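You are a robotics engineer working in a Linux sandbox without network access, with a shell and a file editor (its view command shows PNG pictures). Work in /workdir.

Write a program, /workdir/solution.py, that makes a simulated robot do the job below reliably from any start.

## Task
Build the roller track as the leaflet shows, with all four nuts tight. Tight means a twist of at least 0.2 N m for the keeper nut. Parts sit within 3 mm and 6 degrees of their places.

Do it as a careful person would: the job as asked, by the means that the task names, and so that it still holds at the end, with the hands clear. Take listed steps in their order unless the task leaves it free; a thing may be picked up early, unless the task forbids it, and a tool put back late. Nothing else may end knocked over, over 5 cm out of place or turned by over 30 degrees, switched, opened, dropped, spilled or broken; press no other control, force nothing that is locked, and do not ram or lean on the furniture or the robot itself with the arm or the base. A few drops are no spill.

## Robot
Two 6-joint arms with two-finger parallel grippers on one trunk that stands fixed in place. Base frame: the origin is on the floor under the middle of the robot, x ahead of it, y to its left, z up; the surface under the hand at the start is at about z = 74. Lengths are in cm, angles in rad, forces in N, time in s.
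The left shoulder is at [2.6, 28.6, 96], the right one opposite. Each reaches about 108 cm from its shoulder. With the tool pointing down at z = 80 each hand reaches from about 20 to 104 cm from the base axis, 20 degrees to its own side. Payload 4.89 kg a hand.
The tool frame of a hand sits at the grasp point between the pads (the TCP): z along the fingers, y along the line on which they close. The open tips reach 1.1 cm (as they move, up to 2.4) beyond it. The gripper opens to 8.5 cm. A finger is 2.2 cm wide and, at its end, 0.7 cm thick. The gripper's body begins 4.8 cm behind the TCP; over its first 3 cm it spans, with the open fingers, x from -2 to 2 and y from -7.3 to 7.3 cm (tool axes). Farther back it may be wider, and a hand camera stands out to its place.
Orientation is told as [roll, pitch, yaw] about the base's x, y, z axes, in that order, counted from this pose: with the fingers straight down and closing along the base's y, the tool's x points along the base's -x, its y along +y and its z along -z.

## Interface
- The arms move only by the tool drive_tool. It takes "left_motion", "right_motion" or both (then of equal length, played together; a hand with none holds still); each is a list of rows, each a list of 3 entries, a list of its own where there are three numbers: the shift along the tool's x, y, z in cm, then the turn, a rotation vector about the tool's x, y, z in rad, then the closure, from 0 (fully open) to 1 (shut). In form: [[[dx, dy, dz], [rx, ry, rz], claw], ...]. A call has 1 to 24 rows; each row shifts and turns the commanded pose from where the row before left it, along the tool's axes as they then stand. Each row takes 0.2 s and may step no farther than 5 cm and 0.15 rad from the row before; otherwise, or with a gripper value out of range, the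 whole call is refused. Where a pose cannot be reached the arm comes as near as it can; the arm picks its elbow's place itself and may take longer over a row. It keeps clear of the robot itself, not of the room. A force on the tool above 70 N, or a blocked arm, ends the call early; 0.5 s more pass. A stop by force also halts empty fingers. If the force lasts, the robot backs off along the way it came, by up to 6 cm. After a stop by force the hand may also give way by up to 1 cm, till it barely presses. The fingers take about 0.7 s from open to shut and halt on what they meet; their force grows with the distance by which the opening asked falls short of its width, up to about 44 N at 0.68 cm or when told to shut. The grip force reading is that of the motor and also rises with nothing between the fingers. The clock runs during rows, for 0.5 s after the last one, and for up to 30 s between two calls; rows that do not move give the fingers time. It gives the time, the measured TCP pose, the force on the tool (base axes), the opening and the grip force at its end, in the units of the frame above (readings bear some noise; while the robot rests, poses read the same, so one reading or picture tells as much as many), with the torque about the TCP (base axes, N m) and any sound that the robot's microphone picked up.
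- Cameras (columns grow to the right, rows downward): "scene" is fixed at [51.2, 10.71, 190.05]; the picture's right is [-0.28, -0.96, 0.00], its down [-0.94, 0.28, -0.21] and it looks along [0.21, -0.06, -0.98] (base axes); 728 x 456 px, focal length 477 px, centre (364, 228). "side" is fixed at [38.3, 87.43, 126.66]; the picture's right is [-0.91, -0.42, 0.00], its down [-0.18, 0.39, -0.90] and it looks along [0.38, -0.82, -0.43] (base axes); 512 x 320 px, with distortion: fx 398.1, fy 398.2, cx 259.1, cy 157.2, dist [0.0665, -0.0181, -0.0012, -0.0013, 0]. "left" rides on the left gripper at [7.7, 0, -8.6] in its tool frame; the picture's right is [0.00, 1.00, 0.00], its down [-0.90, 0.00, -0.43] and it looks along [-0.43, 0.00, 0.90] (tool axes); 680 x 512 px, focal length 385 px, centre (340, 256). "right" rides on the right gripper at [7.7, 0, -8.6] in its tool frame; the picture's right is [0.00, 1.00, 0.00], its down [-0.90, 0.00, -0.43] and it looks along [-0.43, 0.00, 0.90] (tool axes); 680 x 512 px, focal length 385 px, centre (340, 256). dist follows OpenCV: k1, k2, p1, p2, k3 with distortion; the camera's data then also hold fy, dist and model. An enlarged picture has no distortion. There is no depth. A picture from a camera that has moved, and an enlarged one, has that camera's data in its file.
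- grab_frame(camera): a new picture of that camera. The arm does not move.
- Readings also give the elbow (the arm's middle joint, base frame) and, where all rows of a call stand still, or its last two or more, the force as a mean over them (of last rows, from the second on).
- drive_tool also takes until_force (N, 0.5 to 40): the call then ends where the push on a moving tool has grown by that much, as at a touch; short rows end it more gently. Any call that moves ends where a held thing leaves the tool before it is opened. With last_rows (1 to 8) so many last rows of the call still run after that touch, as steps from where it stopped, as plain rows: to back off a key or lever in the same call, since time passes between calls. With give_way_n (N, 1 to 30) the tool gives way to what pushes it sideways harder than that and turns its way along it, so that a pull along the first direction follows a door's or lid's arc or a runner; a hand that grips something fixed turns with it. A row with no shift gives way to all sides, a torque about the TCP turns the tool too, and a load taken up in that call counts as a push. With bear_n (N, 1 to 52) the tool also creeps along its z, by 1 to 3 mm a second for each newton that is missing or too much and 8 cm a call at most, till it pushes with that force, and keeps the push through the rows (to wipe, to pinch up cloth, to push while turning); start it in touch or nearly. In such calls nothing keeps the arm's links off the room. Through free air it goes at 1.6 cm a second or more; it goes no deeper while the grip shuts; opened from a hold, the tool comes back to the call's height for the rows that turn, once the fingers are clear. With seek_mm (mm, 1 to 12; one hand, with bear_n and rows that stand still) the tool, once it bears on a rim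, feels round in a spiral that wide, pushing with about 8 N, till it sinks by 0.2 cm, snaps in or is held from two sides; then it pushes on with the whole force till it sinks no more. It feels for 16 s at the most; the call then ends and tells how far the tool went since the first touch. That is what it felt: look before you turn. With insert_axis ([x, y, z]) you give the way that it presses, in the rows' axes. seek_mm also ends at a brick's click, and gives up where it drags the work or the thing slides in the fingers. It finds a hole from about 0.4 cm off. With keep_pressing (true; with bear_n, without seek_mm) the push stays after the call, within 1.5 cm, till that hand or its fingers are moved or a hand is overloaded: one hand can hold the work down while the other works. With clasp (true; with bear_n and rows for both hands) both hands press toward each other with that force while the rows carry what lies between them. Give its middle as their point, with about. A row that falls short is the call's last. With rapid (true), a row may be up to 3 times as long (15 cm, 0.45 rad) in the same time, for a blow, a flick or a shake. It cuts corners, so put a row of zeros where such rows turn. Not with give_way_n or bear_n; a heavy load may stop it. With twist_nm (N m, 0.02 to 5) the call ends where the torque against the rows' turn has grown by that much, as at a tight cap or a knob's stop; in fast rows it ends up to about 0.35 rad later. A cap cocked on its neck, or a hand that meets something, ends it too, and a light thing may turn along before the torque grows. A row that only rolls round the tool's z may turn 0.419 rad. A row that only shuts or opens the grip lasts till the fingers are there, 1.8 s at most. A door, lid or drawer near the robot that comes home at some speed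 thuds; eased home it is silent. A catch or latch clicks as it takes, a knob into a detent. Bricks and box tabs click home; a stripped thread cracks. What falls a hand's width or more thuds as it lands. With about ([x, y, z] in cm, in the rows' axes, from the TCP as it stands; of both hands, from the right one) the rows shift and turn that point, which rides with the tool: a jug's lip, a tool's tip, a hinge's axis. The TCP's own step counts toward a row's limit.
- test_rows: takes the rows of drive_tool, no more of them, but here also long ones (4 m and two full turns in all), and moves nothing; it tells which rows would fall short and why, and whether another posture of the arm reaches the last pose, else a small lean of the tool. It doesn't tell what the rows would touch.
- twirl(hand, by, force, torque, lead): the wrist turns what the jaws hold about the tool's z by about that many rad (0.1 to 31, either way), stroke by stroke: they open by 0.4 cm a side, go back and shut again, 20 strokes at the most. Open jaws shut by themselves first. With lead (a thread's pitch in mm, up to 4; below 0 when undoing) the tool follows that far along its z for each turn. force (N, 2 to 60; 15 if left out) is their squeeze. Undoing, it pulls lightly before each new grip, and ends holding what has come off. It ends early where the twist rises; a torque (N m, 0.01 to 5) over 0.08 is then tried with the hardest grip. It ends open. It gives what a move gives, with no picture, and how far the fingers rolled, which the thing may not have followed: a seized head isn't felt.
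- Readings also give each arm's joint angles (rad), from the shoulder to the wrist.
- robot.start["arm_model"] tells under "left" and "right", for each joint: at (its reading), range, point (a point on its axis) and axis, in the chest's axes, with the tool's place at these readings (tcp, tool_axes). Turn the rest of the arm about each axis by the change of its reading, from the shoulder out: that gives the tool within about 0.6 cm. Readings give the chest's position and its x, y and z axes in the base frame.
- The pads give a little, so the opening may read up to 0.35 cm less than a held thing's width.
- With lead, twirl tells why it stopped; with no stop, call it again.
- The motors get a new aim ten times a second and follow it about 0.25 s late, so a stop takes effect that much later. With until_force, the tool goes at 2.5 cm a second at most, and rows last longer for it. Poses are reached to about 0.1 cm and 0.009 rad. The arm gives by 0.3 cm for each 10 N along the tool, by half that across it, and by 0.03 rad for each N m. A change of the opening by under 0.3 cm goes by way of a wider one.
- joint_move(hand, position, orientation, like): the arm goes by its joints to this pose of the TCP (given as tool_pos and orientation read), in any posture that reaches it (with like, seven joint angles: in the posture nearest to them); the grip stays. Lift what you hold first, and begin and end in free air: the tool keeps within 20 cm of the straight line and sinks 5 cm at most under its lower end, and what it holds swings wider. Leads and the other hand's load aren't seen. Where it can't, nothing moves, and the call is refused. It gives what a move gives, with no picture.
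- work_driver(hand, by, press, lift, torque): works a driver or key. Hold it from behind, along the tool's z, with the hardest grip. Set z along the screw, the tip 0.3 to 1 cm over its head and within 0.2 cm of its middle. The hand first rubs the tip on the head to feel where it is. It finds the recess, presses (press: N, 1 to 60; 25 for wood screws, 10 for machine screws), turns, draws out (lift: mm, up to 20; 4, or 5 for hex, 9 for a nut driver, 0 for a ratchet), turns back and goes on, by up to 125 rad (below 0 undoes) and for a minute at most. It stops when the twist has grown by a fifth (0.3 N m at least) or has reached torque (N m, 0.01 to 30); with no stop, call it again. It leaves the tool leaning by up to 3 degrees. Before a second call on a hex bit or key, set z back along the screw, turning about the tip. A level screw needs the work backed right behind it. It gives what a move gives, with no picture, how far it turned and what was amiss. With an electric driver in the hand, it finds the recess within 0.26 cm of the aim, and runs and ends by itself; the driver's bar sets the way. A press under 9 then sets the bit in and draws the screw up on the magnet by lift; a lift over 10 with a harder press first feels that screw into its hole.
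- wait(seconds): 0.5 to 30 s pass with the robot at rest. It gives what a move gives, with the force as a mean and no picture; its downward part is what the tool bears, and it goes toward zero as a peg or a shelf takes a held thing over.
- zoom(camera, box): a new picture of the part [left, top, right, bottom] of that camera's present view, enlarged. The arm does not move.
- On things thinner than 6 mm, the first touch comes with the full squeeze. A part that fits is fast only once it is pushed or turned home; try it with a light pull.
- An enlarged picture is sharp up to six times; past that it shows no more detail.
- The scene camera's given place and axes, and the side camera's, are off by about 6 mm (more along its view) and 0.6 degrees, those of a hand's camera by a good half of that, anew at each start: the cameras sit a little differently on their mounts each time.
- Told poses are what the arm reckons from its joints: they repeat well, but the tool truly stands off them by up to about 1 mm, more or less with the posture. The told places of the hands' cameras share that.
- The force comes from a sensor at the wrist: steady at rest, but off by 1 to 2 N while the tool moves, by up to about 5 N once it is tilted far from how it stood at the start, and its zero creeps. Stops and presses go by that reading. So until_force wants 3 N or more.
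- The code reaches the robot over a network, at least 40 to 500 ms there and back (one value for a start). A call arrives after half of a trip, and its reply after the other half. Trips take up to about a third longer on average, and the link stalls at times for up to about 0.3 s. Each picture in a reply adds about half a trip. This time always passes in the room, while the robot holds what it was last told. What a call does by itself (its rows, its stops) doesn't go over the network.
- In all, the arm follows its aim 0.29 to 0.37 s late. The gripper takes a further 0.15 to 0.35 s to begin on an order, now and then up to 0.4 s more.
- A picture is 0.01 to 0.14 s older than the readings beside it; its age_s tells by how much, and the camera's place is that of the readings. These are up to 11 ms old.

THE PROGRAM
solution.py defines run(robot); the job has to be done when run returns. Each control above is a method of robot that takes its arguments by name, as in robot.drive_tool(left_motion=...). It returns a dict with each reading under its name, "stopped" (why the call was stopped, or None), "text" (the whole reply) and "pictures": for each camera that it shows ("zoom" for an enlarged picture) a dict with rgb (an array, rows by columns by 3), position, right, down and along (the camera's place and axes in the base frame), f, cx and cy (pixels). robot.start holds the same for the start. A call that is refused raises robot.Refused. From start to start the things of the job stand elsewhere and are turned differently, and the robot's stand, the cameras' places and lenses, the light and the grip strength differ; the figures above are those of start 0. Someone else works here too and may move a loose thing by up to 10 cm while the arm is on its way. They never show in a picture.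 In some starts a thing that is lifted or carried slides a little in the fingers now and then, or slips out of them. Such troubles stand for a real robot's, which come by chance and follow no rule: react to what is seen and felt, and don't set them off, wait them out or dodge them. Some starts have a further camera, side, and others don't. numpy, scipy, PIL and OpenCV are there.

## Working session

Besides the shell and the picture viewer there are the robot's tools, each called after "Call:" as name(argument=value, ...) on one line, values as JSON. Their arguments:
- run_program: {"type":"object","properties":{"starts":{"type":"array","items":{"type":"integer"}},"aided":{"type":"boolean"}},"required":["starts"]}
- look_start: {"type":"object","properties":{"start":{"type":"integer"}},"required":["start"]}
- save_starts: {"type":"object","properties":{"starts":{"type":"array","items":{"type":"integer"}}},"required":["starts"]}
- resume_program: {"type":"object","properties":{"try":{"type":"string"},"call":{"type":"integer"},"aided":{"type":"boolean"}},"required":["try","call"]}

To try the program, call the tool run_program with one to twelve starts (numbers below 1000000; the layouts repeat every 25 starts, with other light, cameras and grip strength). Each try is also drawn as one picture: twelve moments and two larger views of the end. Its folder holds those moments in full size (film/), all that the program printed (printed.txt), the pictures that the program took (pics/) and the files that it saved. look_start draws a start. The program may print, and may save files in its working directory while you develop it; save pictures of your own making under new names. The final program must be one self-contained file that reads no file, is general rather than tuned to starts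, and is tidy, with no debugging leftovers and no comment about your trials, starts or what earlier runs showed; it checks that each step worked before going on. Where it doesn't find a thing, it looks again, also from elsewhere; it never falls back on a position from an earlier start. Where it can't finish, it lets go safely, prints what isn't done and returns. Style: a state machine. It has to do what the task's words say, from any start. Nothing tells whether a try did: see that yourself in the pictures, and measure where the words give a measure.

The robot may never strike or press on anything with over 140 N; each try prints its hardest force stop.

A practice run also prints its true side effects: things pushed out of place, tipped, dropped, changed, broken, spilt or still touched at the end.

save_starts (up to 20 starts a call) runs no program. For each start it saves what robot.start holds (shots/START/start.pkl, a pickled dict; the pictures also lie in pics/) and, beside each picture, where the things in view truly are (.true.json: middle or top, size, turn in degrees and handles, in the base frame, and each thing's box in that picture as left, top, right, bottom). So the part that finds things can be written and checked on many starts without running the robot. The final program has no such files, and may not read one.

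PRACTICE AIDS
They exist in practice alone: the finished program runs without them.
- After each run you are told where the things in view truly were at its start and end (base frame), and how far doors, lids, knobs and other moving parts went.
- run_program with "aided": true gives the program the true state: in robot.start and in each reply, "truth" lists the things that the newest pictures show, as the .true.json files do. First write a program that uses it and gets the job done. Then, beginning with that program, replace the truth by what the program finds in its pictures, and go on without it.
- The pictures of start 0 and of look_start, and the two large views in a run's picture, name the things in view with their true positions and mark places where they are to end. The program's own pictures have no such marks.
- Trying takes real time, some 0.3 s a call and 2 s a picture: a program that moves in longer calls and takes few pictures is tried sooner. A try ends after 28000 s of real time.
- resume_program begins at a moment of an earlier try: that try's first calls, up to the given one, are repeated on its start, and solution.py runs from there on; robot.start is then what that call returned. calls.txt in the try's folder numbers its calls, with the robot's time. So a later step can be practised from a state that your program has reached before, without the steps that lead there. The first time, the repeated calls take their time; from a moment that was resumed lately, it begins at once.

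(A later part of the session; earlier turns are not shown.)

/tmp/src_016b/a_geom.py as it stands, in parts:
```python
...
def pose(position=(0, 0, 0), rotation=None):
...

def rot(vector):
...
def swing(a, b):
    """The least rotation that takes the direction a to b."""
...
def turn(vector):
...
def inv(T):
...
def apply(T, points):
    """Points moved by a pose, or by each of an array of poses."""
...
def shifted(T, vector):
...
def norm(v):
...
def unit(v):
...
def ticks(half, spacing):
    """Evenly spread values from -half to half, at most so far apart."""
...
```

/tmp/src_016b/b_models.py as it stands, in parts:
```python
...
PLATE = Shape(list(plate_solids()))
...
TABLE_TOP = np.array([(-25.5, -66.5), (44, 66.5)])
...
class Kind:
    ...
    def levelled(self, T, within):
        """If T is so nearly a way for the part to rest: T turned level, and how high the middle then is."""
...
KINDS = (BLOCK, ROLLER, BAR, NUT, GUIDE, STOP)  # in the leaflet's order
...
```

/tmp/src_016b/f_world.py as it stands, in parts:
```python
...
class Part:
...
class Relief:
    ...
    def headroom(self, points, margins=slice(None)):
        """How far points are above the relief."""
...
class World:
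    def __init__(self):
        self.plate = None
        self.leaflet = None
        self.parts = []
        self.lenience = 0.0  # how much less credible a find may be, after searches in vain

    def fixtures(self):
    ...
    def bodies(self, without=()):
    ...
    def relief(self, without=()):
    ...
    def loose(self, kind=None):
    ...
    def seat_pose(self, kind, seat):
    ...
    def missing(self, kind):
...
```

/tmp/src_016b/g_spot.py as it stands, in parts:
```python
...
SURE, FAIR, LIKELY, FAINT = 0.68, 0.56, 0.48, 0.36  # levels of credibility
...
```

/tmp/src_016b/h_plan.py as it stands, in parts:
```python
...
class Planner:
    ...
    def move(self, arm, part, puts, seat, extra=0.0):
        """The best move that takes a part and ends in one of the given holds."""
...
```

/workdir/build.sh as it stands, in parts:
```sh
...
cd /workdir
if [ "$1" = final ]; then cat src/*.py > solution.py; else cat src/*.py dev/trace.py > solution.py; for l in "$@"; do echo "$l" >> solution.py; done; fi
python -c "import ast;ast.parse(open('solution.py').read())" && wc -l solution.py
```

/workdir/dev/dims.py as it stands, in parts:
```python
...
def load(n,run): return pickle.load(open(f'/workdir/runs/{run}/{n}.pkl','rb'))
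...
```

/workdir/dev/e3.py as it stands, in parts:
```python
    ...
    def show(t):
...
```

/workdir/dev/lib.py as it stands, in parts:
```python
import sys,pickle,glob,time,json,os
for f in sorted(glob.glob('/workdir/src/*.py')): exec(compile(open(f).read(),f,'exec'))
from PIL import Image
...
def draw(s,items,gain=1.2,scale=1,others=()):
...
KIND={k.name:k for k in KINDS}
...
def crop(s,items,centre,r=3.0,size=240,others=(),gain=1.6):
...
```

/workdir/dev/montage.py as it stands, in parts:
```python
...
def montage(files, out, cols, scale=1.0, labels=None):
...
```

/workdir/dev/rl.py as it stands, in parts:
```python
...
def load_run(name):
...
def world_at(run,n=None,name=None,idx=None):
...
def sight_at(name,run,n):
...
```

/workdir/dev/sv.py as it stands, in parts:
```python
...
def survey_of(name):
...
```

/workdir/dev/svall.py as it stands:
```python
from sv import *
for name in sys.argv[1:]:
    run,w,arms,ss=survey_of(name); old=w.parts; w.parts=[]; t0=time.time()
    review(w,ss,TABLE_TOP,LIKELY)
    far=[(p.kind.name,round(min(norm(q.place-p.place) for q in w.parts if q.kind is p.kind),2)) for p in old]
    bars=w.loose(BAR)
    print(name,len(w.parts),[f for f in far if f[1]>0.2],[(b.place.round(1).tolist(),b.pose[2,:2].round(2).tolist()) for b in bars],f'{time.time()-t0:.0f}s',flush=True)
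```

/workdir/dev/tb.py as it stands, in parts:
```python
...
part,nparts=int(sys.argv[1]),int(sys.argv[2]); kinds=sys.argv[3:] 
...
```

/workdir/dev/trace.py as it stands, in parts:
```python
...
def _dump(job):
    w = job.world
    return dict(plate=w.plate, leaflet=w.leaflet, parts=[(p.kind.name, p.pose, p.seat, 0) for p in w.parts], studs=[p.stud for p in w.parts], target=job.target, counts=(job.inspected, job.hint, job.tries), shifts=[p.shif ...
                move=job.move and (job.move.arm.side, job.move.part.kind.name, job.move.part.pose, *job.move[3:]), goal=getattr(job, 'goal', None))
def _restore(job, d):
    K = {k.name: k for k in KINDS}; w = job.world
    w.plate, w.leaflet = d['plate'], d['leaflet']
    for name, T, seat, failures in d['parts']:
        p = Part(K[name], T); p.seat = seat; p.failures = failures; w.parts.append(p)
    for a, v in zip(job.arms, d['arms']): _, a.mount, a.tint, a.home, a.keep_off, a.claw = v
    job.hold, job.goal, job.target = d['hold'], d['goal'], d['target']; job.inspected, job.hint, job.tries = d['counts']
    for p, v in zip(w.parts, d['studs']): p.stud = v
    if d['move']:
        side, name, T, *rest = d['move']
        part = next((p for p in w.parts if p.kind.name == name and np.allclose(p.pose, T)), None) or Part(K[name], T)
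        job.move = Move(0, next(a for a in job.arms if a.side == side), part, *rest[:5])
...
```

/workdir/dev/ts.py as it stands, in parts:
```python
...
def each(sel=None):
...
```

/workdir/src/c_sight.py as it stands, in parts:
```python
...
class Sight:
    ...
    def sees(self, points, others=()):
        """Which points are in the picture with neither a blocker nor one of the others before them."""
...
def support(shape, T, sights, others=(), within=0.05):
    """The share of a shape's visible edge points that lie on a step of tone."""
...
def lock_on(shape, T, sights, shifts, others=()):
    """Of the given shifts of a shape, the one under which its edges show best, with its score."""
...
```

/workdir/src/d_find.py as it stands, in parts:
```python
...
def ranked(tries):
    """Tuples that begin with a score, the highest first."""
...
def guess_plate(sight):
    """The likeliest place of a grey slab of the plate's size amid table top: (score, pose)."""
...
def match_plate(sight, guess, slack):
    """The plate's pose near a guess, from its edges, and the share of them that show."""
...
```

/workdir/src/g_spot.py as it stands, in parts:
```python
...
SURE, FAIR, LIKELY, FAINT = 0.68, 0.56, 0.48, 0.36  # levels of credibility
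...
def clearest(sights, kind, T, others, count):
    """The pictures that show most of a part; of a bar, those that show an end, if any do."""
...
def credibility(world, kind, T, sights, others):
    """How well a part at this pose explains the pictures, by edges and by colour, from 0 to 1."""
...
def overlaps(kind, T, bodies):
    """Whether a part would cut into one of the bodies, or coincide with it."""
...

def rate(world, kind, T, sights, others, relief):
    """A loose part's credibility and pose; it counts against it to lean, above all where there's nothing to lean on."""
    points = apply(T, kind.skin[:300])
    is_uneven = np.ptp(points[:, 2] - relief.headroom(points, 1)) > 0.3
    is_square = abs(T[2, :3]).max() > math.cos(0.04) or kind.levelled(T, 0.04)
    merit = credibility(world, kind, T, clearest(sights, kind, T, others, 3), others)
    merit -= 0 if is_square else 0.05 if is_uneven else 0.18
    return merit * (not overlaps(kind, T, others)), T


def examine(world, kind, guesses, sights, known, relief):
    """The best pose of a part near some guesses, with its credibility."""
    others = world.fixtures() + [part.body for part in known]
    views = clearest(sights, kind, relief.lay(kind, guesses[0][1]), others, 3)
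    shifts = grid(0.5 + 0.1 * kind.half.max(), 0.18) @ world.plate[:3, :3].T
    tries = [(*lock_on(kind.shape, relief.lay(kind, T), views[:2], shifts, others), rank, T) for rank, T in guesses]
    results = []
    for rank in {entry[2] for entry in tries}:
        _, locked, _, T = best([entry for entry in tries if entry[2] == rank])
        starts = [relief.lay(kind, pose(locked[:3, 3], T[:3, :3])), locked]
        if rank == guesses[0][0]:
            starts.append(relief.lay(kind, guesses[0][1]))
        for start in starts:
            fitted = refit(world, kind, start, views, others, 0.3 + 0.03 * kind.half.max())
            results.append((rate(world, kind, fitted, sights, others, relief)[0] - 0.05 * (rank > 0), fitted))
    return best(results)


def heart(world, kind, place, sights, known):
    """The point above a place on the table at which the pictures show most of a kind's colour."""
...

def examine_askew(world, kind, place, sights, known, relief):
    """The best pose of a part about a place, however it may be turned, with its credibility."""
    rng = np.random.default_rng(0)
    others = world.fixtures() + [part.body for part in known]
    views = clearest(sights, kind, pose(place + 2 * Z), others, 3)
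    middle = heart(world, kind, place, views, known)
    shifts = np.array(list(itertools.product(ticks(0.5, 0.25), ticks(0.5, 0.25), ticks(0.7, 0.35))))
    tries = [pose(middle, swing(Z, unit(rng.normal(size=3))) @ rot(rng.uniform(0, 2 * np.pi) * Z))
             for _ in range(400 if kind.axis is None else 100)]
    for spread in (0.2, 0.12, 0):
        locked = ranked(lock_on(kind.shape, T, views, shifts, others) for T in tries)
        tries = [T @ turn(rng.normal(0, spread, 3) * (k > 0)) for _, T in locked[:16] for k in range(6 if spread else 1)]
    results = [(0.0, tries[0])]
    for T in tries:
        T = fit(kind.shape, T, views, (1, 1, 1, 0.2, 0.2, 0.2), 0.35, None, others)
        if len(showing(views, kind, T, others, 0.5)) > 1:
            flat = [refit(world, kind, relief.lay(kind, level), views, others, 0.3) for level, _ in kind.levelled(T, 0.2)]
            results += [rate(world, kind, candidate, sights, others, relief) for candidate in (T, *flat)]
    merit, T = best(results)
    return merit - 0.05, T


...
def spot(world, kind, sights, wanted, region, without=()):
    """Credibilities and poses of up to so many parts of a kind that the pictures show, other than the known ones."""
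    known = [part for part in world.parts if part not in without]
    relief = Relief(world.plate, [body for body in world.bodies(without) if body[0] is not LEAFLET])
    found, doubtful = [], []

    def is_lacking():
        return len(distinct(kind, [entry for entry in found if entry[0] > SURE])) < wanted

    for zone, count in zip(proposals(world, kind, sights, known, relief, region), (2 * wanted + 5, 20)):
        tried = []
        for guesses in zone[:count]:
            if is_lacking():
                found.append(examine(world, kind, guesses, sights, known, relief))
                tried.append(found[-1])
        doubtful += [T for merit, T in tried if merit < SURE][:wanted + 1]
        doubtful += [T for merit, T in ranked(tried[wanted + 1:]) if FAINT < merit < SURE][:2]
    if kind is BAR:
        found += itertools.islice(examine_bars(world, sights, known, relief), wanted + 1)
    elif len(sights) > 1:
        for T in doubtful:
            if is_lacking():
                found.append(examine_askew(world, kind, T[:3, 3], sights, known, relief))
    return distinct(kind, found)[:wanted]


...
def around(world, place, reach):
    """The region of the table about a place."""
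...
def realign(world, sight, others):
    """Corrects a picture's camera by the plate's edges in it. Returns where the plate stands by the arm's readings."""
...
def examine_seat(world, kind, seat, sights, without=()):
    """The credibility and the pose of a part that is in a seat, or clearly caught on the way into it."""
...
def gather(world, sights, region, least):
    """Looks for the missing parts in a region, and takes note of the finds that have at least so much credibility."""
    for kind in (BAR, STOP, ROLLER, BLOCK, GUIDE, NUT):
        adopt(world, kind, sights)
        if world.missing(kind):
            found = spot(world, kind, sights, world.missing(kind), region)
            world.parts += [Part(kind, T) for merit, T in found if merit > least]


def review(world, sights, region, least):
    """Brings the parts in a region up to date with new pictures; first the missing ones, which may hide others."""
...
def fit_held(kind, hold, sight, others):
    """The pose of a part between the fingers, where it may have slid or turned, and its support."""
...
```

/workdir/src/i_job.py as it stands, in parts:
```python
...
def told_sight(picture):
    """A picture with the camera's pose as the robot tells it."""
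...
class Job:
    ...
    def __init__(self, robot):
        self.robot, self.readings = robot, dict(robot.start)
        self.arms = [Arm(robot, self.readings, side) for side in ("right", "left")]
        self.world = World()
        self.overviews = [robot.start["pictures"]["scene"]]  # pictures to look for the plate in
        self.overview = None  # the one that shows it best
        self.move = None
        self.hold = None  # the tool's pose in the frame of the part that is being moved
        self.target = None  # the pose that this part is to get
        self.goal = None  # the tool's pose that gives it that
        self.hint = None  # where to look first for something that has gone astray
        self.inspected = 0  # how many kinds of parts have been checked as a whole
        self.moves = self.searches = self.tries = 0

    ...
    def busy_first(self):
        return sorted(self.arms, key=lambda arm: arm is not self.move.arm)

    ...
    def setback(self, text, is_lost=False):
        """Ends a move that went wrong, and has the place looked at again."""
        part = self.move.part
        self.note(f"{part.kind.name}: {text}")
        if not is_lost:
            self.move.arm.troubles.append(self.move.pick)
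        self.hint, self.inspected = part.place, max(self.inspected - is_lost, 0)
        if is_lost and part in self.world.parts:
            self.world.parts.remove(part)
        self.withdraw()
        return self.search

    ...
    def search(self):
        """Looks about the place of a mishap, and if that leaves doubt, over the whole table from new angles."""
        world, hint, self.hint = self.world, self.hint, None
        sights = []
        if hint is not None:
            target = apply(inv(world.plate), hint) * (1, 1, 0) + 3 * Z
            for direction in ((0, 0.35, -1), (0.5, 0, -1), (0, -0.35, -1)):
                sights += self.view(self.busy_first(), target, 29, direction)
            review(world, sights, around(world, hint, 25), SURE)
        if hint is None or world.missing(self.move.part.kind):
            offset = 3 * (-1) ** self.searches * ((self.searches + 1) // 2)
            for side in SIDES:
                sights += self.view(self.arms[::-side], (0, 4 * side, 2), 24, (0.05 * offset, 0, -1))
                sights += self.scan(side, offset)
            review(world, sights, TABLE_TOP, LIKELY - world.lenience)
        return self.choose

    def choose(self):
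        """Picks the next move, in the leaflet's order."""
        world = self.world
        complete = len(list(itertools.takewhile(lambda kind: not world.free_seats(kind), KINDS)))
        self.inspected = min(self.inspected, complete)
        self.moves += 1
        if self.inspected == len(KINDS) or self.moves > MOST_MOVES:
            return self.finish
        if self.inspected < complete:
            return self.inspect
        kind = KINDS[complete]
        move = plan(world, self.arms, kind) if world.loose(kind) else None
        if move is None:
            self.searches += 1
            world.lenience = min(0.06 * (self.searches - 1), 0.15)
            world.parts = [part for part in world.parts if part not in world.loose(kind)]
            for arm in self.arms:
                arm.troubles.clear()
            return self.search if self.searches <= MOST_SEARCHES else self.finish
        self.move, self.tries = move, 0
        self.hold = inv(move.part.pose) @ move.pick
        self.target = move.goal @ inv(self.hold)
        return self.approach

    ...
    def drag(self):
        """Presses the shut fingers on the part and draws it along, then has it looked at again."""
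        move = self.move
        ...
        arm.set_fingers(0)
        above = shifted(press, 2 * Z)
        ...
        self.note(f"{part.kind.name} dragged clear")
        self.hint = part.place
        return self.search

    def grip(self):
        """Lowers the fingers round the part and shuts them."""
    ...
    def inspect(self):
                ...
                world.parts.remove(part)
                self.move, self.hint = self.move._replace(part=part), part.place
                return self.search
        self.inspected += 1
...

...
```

```bash
cd /workdir/dev; cat > tr2.py <<'EOF'
"""tr2.py limReal limFalse: report of the benchmark."""
from ts import *
R={}
for f in glob.glob('tb[0-9].pkl'): R.update(pickle.load(open(f,'rb')))
C=pickle.load(open('cases.pkl','rb')); lr,lf=float(sys.argv[1]),float(sys.argv[2]); show=[]
for kn in KIND:
    ks=[k for k in sorted(R) if C[k]['kind']==kn]
    if not ks: continue
    real=sorted(round(R[k][0][-1][0]*100) if R[k][0] else 0 for k in ks); false=sorted(round(R[k][1][0][0]*100) for k in ks if R[k][1])
    print(kn,len(ks),'real',real[:14],'med',real[len(real)//2],'false',false[-8:],'time',round(max(R[k][2] for k in ks)),round(max(R[k][3] for k in ks)))
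    for k in ks:
        f,g=R[k][:2]; t=C[k]['truth']
        err=min(norm(f[-1][1][:3,3]-x['centre']) for x in t) if t and f else 0
        if f and (f[-1][0]<lr or err>0.4): show.append((k,'R',*f[-1],err))
        if g and g[0][0]>lf: show.append((k,'F',*g[0],0))
ims=[];lab=[]
for k,c,w,kind,ss,arms in each([s[0] for s in show]):
    for _,tag,m,T,err in [s for s in show if s[0]==k]:
        print(k,c['name'][:3]+c['name'][9:],tag,f'{m:.2f} e{err:.1f}',apply(inv(w.plate),T[:3,3]).round(1),end='; ')
        for s in clearest(ss,kind,T,w.bodies(),2): ims.append(crop(s,[(kind.shape,T,(255,0,0))],T[:3,3],r=1.8+kind.half.max(),size=190,others=w.bodies(),gain=1.3)); lab.append(f'{k}{tag} {m:.2f}')
if ims: montage(ims[:56],'m1.png',8,1,lab)
EOF
sleep 150; pgrep -f tb.py; OPENBLAS_NUM_THREADS=1 python3 tr2.py 0.62 0.5
```

```text
17884
17886
17888
17889
bearing block 82 real [0, 0, 0, 0, 0, 0, 0, 0, 0, 0, 0, 0, 0, 0] med 78 false [0, 0, 1, 1, 9, 11, 27, 32] time 13 14
track roller 34 real [30, 43, 45, 47, 48, 57, 57, 62, 63, 65, 66, 67, 68, 70] med 71 false [21, 24, 24, 28, 30, 30, 32, 47] time 19 16
keeper nut 27 real [52, 60, 73, 74, 75, 78, 79, 79, 81, 83, 84, 84, 85, 87] med 87 false [49, 52, 53, 53, 60, 65, 68, 95] time 21 29
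guide roller 9 real [12, 71, 75, 81, 87, 89, 93, 95, 96] med 87 false [13, 14, 23, 29, 31, 34, 37, 37] time 14 18
length stop 5 real [94, 96, 98, 98, 99] med 98 false [0, 0, 4] time 2 5
21 01067 R 0.62 e0.0 [-15.  -31.6   1.9]; 23 01067 R 0.48 e0.0 [-9.5 10.5  5.9]; 39 01182 R 0.57 e0.0 [-18.1  20.    1.9]; 41 01189 R 0.00 e0.0 [21.7 -6.1  1.1]; 45 01189 F 0.53 e0.0 [1.  8.8 7.6]; 52 015101 R 0.00 e33.1 [ 24.3 -14.5   1.1]; 60 015101 R 0.45 e7.1 [-3.3 26.3  5.7]; 88 015108 R 0.56 e0.1 [-6.4  7.5  3.9]; 89 015108 R 0.43 e0.5 [-1.4 -2.3  4.4]; 101 015112 R 0.60 e0.1 [-6.4 -7.5  3.9]; 108 016128 R 0.06 e5.3 [-15.  -14.8   6.4]; 110 016131 R 0.60 e0.0 [-1.  -5.9  2.1]; 110 016131 F 0.60 e0.0 [ 5.  10.8  5. ]; 111 016131 F 0.95 e0.0 [  6.4 -12.    7.5]; 125 016138 F 0.52 e0.0 [ 1.8 -5.7  2.2]; 129 016138 R 0.52 e0.0 [-17.2 -33.7   1.3]; 130 016138 F 0.65 e0.0 [-25.8  -6.5   1.3]; 131 016138 F 0.53 e0.0 [3.1 3.4 3.5]; 133 016138 R 0.12 e0.0 [ 5.7 16.8  3.4]; 139 016139 R 0.57 e0.1 [-11.8   3.8   3.4]; 143 016139 F 0.68 e0.0 [ -5.  -10.5   4.6]; 144 016140 R 0.54 e0.2 [-6.4  7.5  3.7]; 146 016140 R 0.30 e1.7 [-0.5 10.7  5. ]; 147 016140 R 0.47 e0.9 [-0.2  9.5  4.1]; 
```

View /workdir/dev/m1.png

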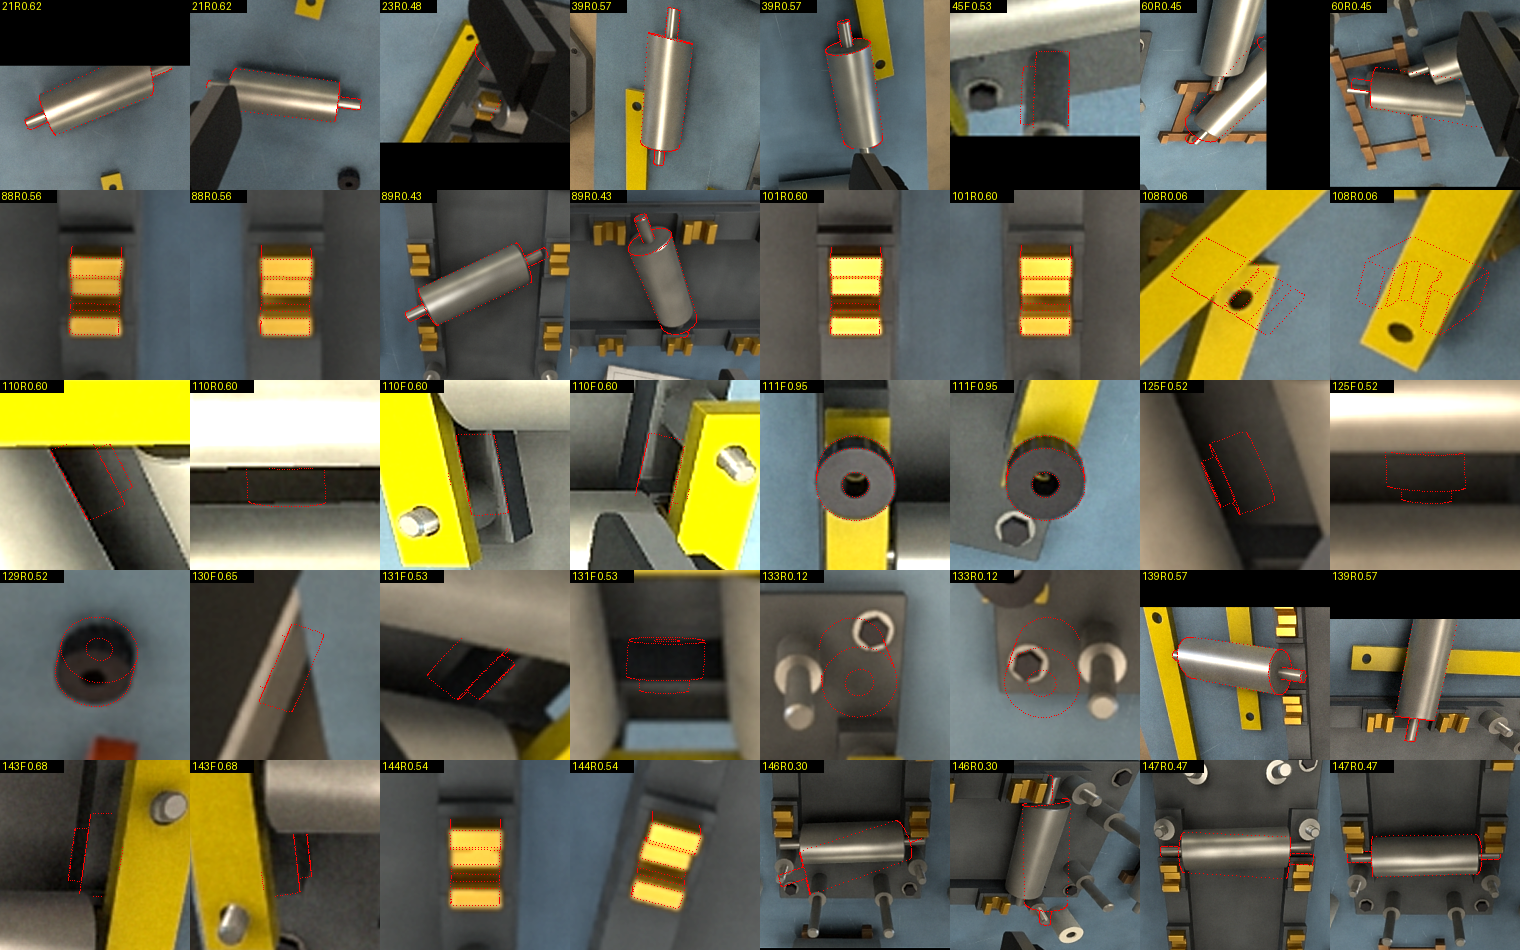

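```bash
cd /workdir/dev; cat > z1.py <<'EOF'
from ts import *
R={}
for f in glob.glob('tb[0-9].pkl'): R.update(pickle.load(open(f,'rb')))
C=pickle.load(open('cases.pkl','rb')); print(len(R))
ks=[k for k in sorted(R) if C[k]['kind']=='bearing block' and (not R[k][0] or R[k][0][-1][0]<0.4)]
for k,c,w,kind,ss,arms in each(ks):
    t=c['truth']
    print(k,c['name'][:3]+c['name'][9:],[round(m,2) for m,T in R[k][0]],[(apply(inv(w.plate),x['centre']).round(1).tolist(),sum(s.sees(np.array([x['centre']])+(0,0,1.5),w.bodies())[0] for s in ss)) for x in t],apply(inv(w.plate),c['hint']).round(),w.missing(kind))
EOF
OPENBLAS_NUM_THREADS=1 python3 z1.py | sed 's/np.int64//g'
```

```text
164
6 01057 [] [] [ 15. -20.   1.] 1
7 01057 [] [] [-18. -21.   1.] 1
8 01057 [] [] [-24. -19.   1.] 1
9 01057 [] [] [-10. -37.   1.] 1
10 01057 [] [] [ -8. -45.   1.] 1
11 01057 [] [] [ 15. -20.   1.] 1
12 01057 [] [] [-18. -21.   1.] 1
13 01057 [] [] [-24. -19.   1.] 1
14 01057 [] [] [-10. -37.   1.] 1
15 01057 [] [] [ -8. -45.   1.] 1
16 01057 [] [] [12. -6.  1.] 1
17 01057 [] [] [12. -6.  1.] 1
41 01189 [np.float64(0.0)] [] [ 5. -3. 11.] 1
52 015101 [np.float64(0.0)] [([-0.6, -36.3, 0.9], (0))] [ 5. -2. 11.] 1
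108 016128 [np.float64(0.81), np.float64(0.06)] [([-16.0, -14.2, 1.1], (0)), ([-8.4, -25.5, 0.8], (3))] [  3. -15.   9.] 2
```

```bash
cd /workdir; pkill -f tb.py; python3 - <<'EOF'
p='src/g_spot.py'; s=open(p).read()
a=s.index('def rate('); b=s.index('def examine(')
s=s[:a]+'''def rate(world, kind, T, sights, others, relief):
    """A loose part's credibility and pose.

    It counts against it to lean, above all where there's nothing to lean on, and against a small one to be hidden."""
    points, views = apply(T, kind.skin[:300]), clearest(sights, kind, T, others, 3)
    is_uneven = np.ptp(points[:, 2] - relief.headroom(points, 1)) > 0.3
    is_square = abs(T[2, :3]).max() > math.cos(0.04) or kind.levelled(T, 0.04)
    shown = sum(sight.sees(points[:60] + 0.3 * Z, others).mean() for sight in views) / min(len(sights), 2.5)
    doubt = (0 if is_square else 0.05 if is_uneven else 0.18) + 0.3 * max(1 - shown, 0) * (not kind.is_long)
    return (credibility(world, kind, T, views, others) - doubt) * (not overlaps(kind, T, others)), T


'''+s[b:]
a=s.index('def examine_askew('); b=s.index('    results = [(0.0, tries[0])]')
s=s[:a]+'''def examine_askew(world, kind, guess, sights, known, relief):
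    """The best pose of a part about a guess, however it may lean, with its credibility."""
    rng = np.random.default_rng(0)
    others = world.fixtures() + [part.body for part in known]
    views = clearest(sights, kind, shifted(guess, Z), others, 3)
    shifts = np.array(list(itertools.product(ticks(0.5, 0.25), ticks(0.5, 0.25), ticks(0.7, 0.35))))
    if kind.is_long:
        tries = [shifted(guess @ turn(rng.normal(0, 0.2, 3)), rng.normal((0, 0, -1), 0.7)) for _ in range(400)]
    else:
        middle = heart(world, kind, guess[:3, 3], views, known)
        tries = [pose(middle, swing(Z, unit(rng.normal(size=3))) @ rot(rng.uniform(0, 2 * np.pi) * Z))
                 for _ in range(400 if kind.axis is None else 100)]
    for spread in np.array((0.2, 0.12, 0)) * min(1, 3 / kind.half.max()):
        locked = ranked(lock_on(kind.shape, T, views, shifts, others) for T in tries)
        tries = [T @ turn(rng.normal(0, spread, 3) * (k > 0)) for _, T in locked[:16] for k in range(6 if spread else 1)]
'''+s[b:]
s=s.replace("examine_askew(world, kind, T[:3, 3], sights, known, relief)","examine_askew(world, kind, T, sights, known, relief)")
open(p,'w').write(s)
EOF
cd dev; rm tb?.pkl; export OPENBLAS_NUM_THREADS=1; (timeout 3000 python3 tb.py 0 2 roller nut stop > o1.txt 2>&1 &); timeout 575 python3 tb.py 1 2 roller nut stop; cat o1.txt
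```

```text
(no output)
```

```bash
cd /workdir/dev; pgrep -af tb.py; python3 -c "
import pickle,glob
print([(f,len(pickle.load(open(f,'rb')))) for f in sorted(glob.glob('tb[0-9].pkl'))])"; cat o1.txt; grep -n "def examine_askew" -A8 ../src/g_spot.py | head -12
```

```text
[('tb0.pkl', 42), ('tb1.pkl', 30)]
177:def examine_askew(world, kind, guess, sights, known, relief):
178-    """The best pose of a part about a guess, however it may lean, with its credibility."""
179-    rng = np.random.default_rng(0)
180-    others = world.fixtures() + [part.body for part in known]
181-    views = clearest(sights, kind, shifted(guess, Z), others, 3)
182-    shifts = np.array(list(itertools.product(ticks(0.5, 0.25), ticks(0.5, 0.25), ticks(0.7, 0.35))))
183-    if kind.is_long:
184-        tries = [shifted(guess @ turn(rng.normal(0, 0.2, 3)), rng.normal((0, 0, -1), 0.7)) for _ in range(400)]
185-    else:
```

```bash
cd /workdir/dev; OPENBLAS_NUM_THREADS=1 timeout 300 python3 tr2.py 0.58 0.45
```

```text
track roller 34 real [45, 48, 62, 62, 62, 65, 66, 68, 70, 70, 71, 71, 71, 72] med 74 false [21, 21, 24, 24, 28, 29, 30, 32] time 28 34
keeper nut 23 real [44, 59, 73, 73, 74, 76, 78, 78, 78, 79, 80, 82, 83, 84] med 82 false [45, 45, 47, 50, 51, 51, 52, 95] time 24 27
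guide roller 10 real [12, 71, 75, 80, 81, 87, 89, 90, 93, 95] med 87 false [12, 16, 16, 22, 23, 23, 27, 29] time 12 17
length stop 5 real [94, 96, 98, 98, 99] med 98 false [0, 0, 3] time 1 6
23 01067 R 0.48 e0.0 [-9.5 10.5  5.9]; 44 01189 F 0.50 e0.0 [ -1.  -16.    2.2]; 60 015101 R 0.45 e7.1 [-3.3 26.3  5.7]; 111 016131 F 0.95 e0.0 [  6.4 -12.    7.5]; 129 016138 R 0.44 e0.0 [ 5.6 -2.9  3.4]; 130 016138 F 0.47 e0.0 [-25.8  -6.5   1.3]; 131 016138 F 0.45 e0.0 [2.3 3.5 4. ]; 133 016138 R 0.12 e0.0 [ 5.7 16.8  3.4]; 141 016139 F 0.51 e0.0 [ 3.2 -4.1  4.8]; 143 016139 F 0.51 e0.0 [-4.3 -3.9  3.2]; 163 016142 F 0.52 e0.0 [ 4.7 -4.1  4.3]; 
```

View /workdir/dev/m1.png

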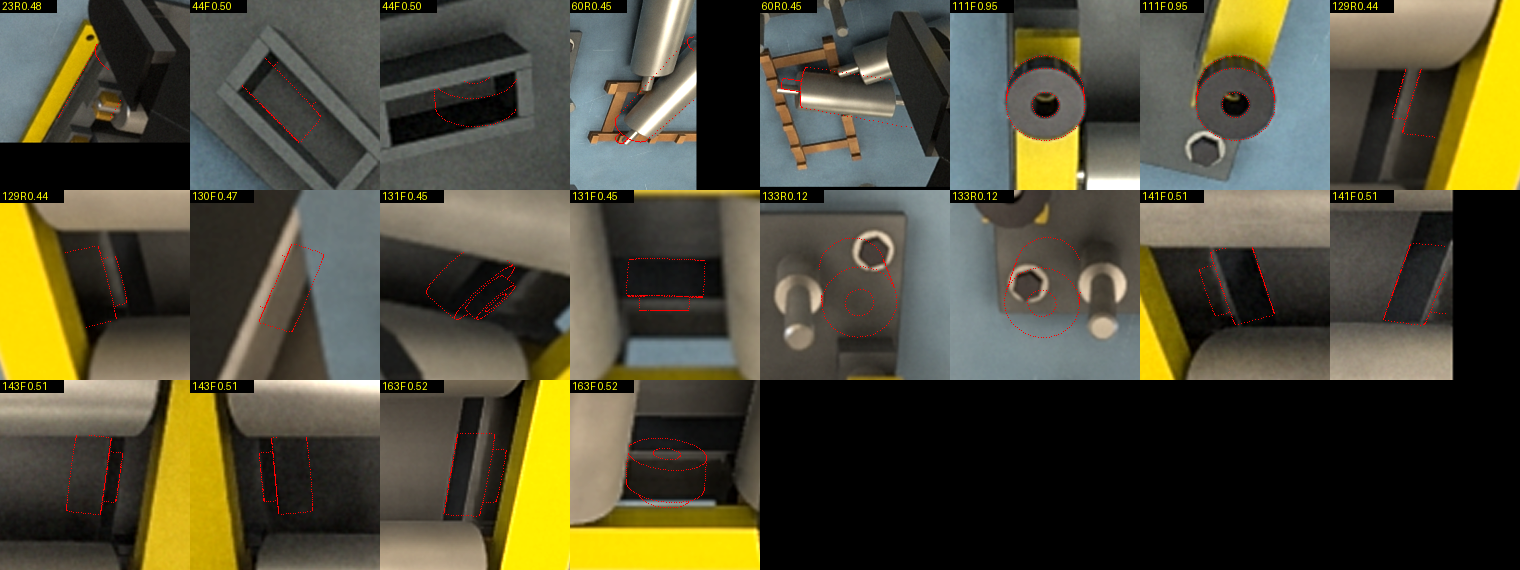

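```bash
cd /workdir/dev; sed -i "s#glob.glob('/workdir/src/\*.py')#glob.glob(os.environ.get('SRC','/workdir/src')+'/*.py')#" lib.py
cat > reg2.py <<'EOF'
"""Merits of the seat checks, held fits and plate finds of recorded runs, by kind."""
from sv import *
out=collections.defaultdict(list)
for name in sys.argv[1:]:
    run=load_run(name); S=run['states']; seen=set(); ns=[l[0] for l in run['looks']]
    o=told_sight(run['start']['pictures']['scene']); out['overview'].append(match_plate(o,guess_plate(o)[1],2.5)[1])
    _,w,_,ss=survey_of(name); out['close'].append(support(PLATE,w.plate,[s for s in ss if norm(apply(inv(w.plate),s.eye)[:2])<15]))
    for i,(n,nm,d) in enumerate(S[:-1]):
        if nm not in ('confirm','line_up') or not [k for k in ns if k>n]: continue
        side,kn,T,width,pick,room,goal,seat,*_=d['move']; kind=KIND[kn]
        if (nm,kn,seat) in seen: continue
        seen.add((nm,kn,seat))
        w,arms,_=world_at(run,idx=i); s=sight_at(name,run,min(k for k in ns if k>n))
        if nm=='confirm':
            p=Part(kind,w.seat_pose(kind,seat)); realign(w,s,[o.body for o in (p,*w.parts)])
            out['seat '+kn].append(examine_seat(w,kind,seat,[s])[0])
        elif s.n<=S[i+1][0]: out['held '+kn].append(fit_held(kind,d['hold'],s,w.bodies())[0])
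for k in sorted(out): v=np.sort(out[k]); print(k,len(v),(v[:5]*100).round().astype(int),round(100*np.median(v)))
EOF
R=$(cd ../runs; ls -d 011_* 013_* | tr '\n' ' '); export OPENBLAS_NUM_THREADS=1
(SRC=/tmp/src_016b timeout 560 python3 reg2.py $R > o1.txt 2>&1 &); timeout 560 python3 reg2.py $R > o2.txt 2>&1; sleep 5; paste o1.txt o2.txt | column -t -s$'\t'
```

```text
bash: column: command not found
```

```bash
cd /workdir/dev; paste -d'|' o1.txt o2.txt | sed 's/|[a-z ]*/  -> /'
```

```text
close 12 [72 72 79 79 81] 81  -> 12 [72 72 79 79 80] 81
held bearing block 72 [63 66 67 67 68] 76  -> 72 [63 65 66 66 67] 75
held guide roller 22 [68 70 70 70 72] 78  -> 22 [67 67 70 70 70] 76
held keeper bar 23 [71 77 82 82 83] 87  -> 23 [71 77 82 82 83] 87
held keeper nut 44 [81 82 82 83 83] 87  -> 44 [81 82 82 82 83] 87
held length stop 11 [78 80 82 82 84] 85  -> 11 [77 82 82 83 85] 85
held track roller 36 [47 50 51 53 55] 59  -> 36 [46 50 50 53 54] 59
overview 12 [16 16 61 62 62] 65  -> 12 [15 15 60 61 61] 63
seat bearing block 72 [48 68 74 75 78] 86  -> 72 [48 68 73 74 78] 86
seat guide roller 22 [83 87 88 88 88] 91  -> 22 [83 87 88 88 88] 91
seat keeper bar 23 [75 81 85 86 89] 94  -> 23 [75 81 85 86 89] 94
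seat keeper nut 44 [73 76 81 83 85] 92  -> 44 [73 76 81 83 85] 92
seat length stop 11 [88 91 93 94 94] 95  -> 11 [88 91 93 94 94] 95
seat track roller 36 [61 64 65 67 70] 78  -> 36 [61 64 64 67 70] 78
```

```bash
cd /workdir/dev; R=($(cd ../runs; ls -d 011_* 013_* 016_* 015_*)); export OPENBLAS_NUM_THREADS=1
sed -i 's/,\[(b.place.round(1).tolist(),b.pose\[2,:2\].round(2).tolist()) for b in bars\]//' svall.py
(timeout 560 python3 svall.py ${R[@]:0:15} > o1.txt 2>&1 &); timeout 560 python3 svall.py ${R[@]:15} > o2.txt 2>&1; sleep 15; cat o1.txt o2.txt | sed 's/np.float64//g' | tr '\n' ';'
```

```text
011_start58 18 [] 25s;011_start61 18 [] 68s;011_start75 18 [] 39s;011_start77 18 [] 26s;011_start79 18 [] 100s;011_start82 18 [] 86s;011_start89 18 [] 27s;011_start92 18 [] 78s;011_start93 18 [] 41s;015_start104 18 [] 81s;015_start105 18 [] 88s;015_start107 18 [] 68s;015_start108 18 [] 84s;015_start111 18 [] 30s;015_start112 18 [] 28s;015_start116 18 [] 41s;016_start128 18 [] 46s;016_start131 17 [] 36s;Traceback (most recent call last):;  File "/workdir/dev/svall.py", line 3, in <module>;    run,w,arms,ss=survey_of(name); old=w.parts; w.parts=[]; t0=time.time();                  ~~~~~~~~~^^^^^^;  File "/workdir/dev/sv.py", line 7, in survey_of;    ss=[sight_at(name,run,l[0]) for l in run['looks'] if l[0]<=n];        ~~~~~~~~^^^^^^^^^^^^^^^;  File "/workdir/dev/rl.py", line 19, in sight_at;    fn=files[[l[0] for l in run['looks']].index(n)+len(files)-len(run['looks'])]; assert side in fn;                                                                                         ^^^^^^^^^^;AssertionError;
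```

```bash
cd /workdir/dev; grep -h "found" ../runs/016_start*/trace.txt | tr '\n' ';'; for r in ../runs/016_*; do echo -n "$(ls $r/pics | grep -c png)/$(grep -c grab_frame $r/trace.txt) "; done; cat > z2.py <<'EOF'
from sv import *
run,w,arms,ss=survey_of('016_start131'); old=w.parts; w.parts=[]
review(w,ss,TABLE_TOP,LIKELY)
ims=[];lab=[]
for k in KINDS:
    if w.missing(k):
        print(k.name,[apply(inv(w.plate),p.place).round(1) for p in old if p.kind is k],[apply(inv(w.plate),p.place).round(1) for p in w.parts if p.kind is k])
        for m,T in spot(w,k,ss,2,TABLE_TOP):
            print(m,apply(inv(w.plate),T[:3,3]))
            for s in clearest(ss,k,T,w.bodies(),3): ims.append(crop(s,[(k.shape,T,(255,0,0))],T[:3,3],r=1.8+k.half.max(),size=220,others=w.bodies(),gain=1.0)); lab.append(f'{m:.2f}')
montage(ims,'m1.png',6,1,lab)
EOF
OPENBLAS_NUM_THREADS=1 timeout 400 python3 z2.py
```

```text
* 71 found 18 parts;* 64 found 17 parts;* 146 found 18 parts;* 65 found 18 parts;* 67 found 18 parts;* 62 found 18 parts;* 67 found 18 parts;* 66 found 18 parts;112/108 162/158 207/203 136/132 250/246 207/203 319/315 147/143 bearing block [array([ -1. , -24.2,   1.1]), array([11.8, -3. ,  1.1]), array([ -8.8, -26.9,   1.1]), array([-15.8, -25.8,   1.1]), array([ 11.9, -36.9,   1.1])] [array([ -1.1, -24.1,   1.1]), array([ -8.8, -26.9,   1.1]), array([-15.8, -25.8,   1.2]), array([11.7, -3. ,  1.1]), array([ 11.8, -36.9,   1.1])]
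0.28637415577432873 [-16.228 -55.233   1.099]
-0.0 [ 33.53  -21.72    1.104]
```

View /workdir/dev/m1.png

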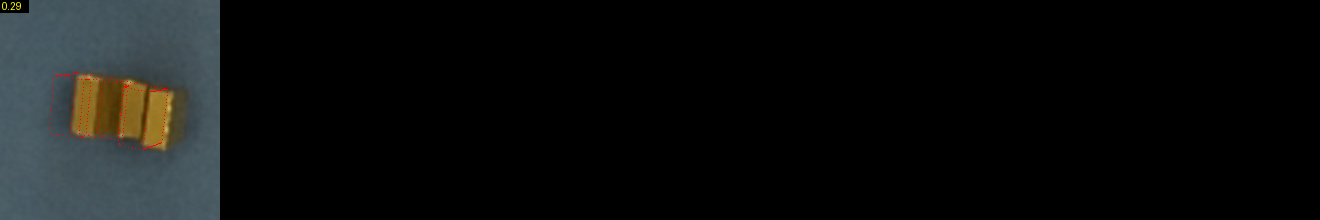

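```bash
cd /workdir; grep -n "^\[\|^\*" runs/016_start134/trace.txt | head -9 | cut -c1-100; python3 - <<'EOF'
p='src/g_spot.py'; s=open(p).read()
s=s.replace('''            world.parts += [Part(kind, T) for merit, T in found if merit > least]
''','''            world.parts += [Part(kind, T) for merit, T in found if merit > least]
            world.leads[kind] = next((Part(kind, T) for merit, T in found if 0.1 < merit <= least), None)
''')
open(p,'w').write(s)
p='src/f_world.py'; s=open(p).read()
s=s.replace('''        self.lenience = 0.0''','''        self.leads = {}  # for a kind, the best find that was too doubtful to be taken note of
        self.lenience = 0.0''')
open(p,'w').write(s)
p='src/i_job.py'; s=open(p).read()
s=s.replace("        self.hint = None  # where to look first for something that has gone astray","        self.stray = None  # a part that is to be looked for, where it's likeliest to be")
s=s.replace("key=lambda arm: arm is not self.move.arm)","key=lambda arm: self.move is None or arm is not self.move.arm)")
s=s.replace("        self.hint, self.inspected = part.place, max(self.inspected - is_lost, 0)","        self.stray, self.inspected = part, max(self.inspected - is_lost, 0)")
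s=s.replace('''        """Looks about the place of a mishap, and if that leaves doubt, over the whole table from new angles."""
        world, hint, self.hint = self.world, self.hint, None
        sights = []
        if hint is not None:
            target = apply(inv(world.plate), hint) * (1, 1, 0) + 3 * Z
''','''        """Looks closely for a stray part, and if that leaves doubt, over the whole table from new angles."""
        world, stray, self.stray = self.world, self.stray, None
        sights = []
        if stray:
            target = apply(inv(world.plate), stray.place) * (1, 1, 0) + 3 * Z
''')
s=s.replace('''around(world, hint, 25), SURE)
        if hint is None or world.missing(self.move.part.kind):''','''around(world, stray.place, 25), SURE)
        if not stray or world.missing(stray.kind):''')
s=s.replace('''            world.parts = [part for part in world.parts if part not in world.loose(kind)]
''','''            self.stray = world.leads.get(kind) if world.missing(kind) else None
            world.parts = [part for part in world.parts if part not in world.loose(kind)]
''')
s=s.replace('''        self.hint = part.place
        return self.search

    def grip''','''        self.stray = part
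        return self.search

    def grip''')
s=s.replace("                self.move, self.hint = self.move._replace(part=part), part.place\n","                self.stray = part\n")
assert 'hint' not in s
open(p,'w').write(s)
p='dev/trace.py'; s=open(p).read()
s=s.replace("counts=(job.inspected, job.hint, job.tries)","counts=(job.inspected, job.stray and job.stray.place, job.tries)")
s=s.replace("job.inspected, job.hint, job.tries = d['counts']","job.inspected, hint, job.tries = d['counts']; job.stray = None if hint is None else Part(K[d['move'][1]], pose(hint))")
open(p,'w').write(s)
EOF
cat > dev/z3.py <<'EOF'
from rl import *
ims=[];lab=[]
for name in ('016_start134','011_start58','011_start61','011_start75','011_start77','011_start79','011_start82','011_start89','011_start92','011_start93','011_start94','013_start75','013_start92'):
    run=load_run(name); o=told_sight(run['start']['pictures']['scene']); T,m=match_plate(o,guess_plate(o)[1],2.5)
    if m<0.5 or name.endswith('134'):
        print(name,m,[nm for n,nm,d in run['states'][:7]]); ims.append(draw(o,[(PLATE,T,(255,0,0))])); lab.append(name)
montage(ims,'m1.png',2,1,lab)
EOF
cd dev; OPENBLAS_NUM_THREADS=1 timeout 200 python3 z3.py
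```

```text
1:[0] locate
2:[0] survey
37:[34] step_aside
44:[40] locate
45:[40] survey
99:* 146 found 18 parts
100:[75] choose
101:[75] approach bearing block [100.1, -23.6, 75.0] -> 5 right cost 4.9 w 2.6 room 3 tilt 23/23 hol
106:[78] grip
016_start134 0.5447768273244378 ['locate', 'survey', 'step_aside', 'locate', 'survey', 'choose', 'approach']
011_start92 0.15447403308170946 ['locate', 'step_aside', 'locate', 'survey', 'choose', 'approach', 'grip']
013_start92 0.15447403308170946 ['locate', 'step_aside', 'locate', 'survey', 'choose', 'approach', 'grip']
```

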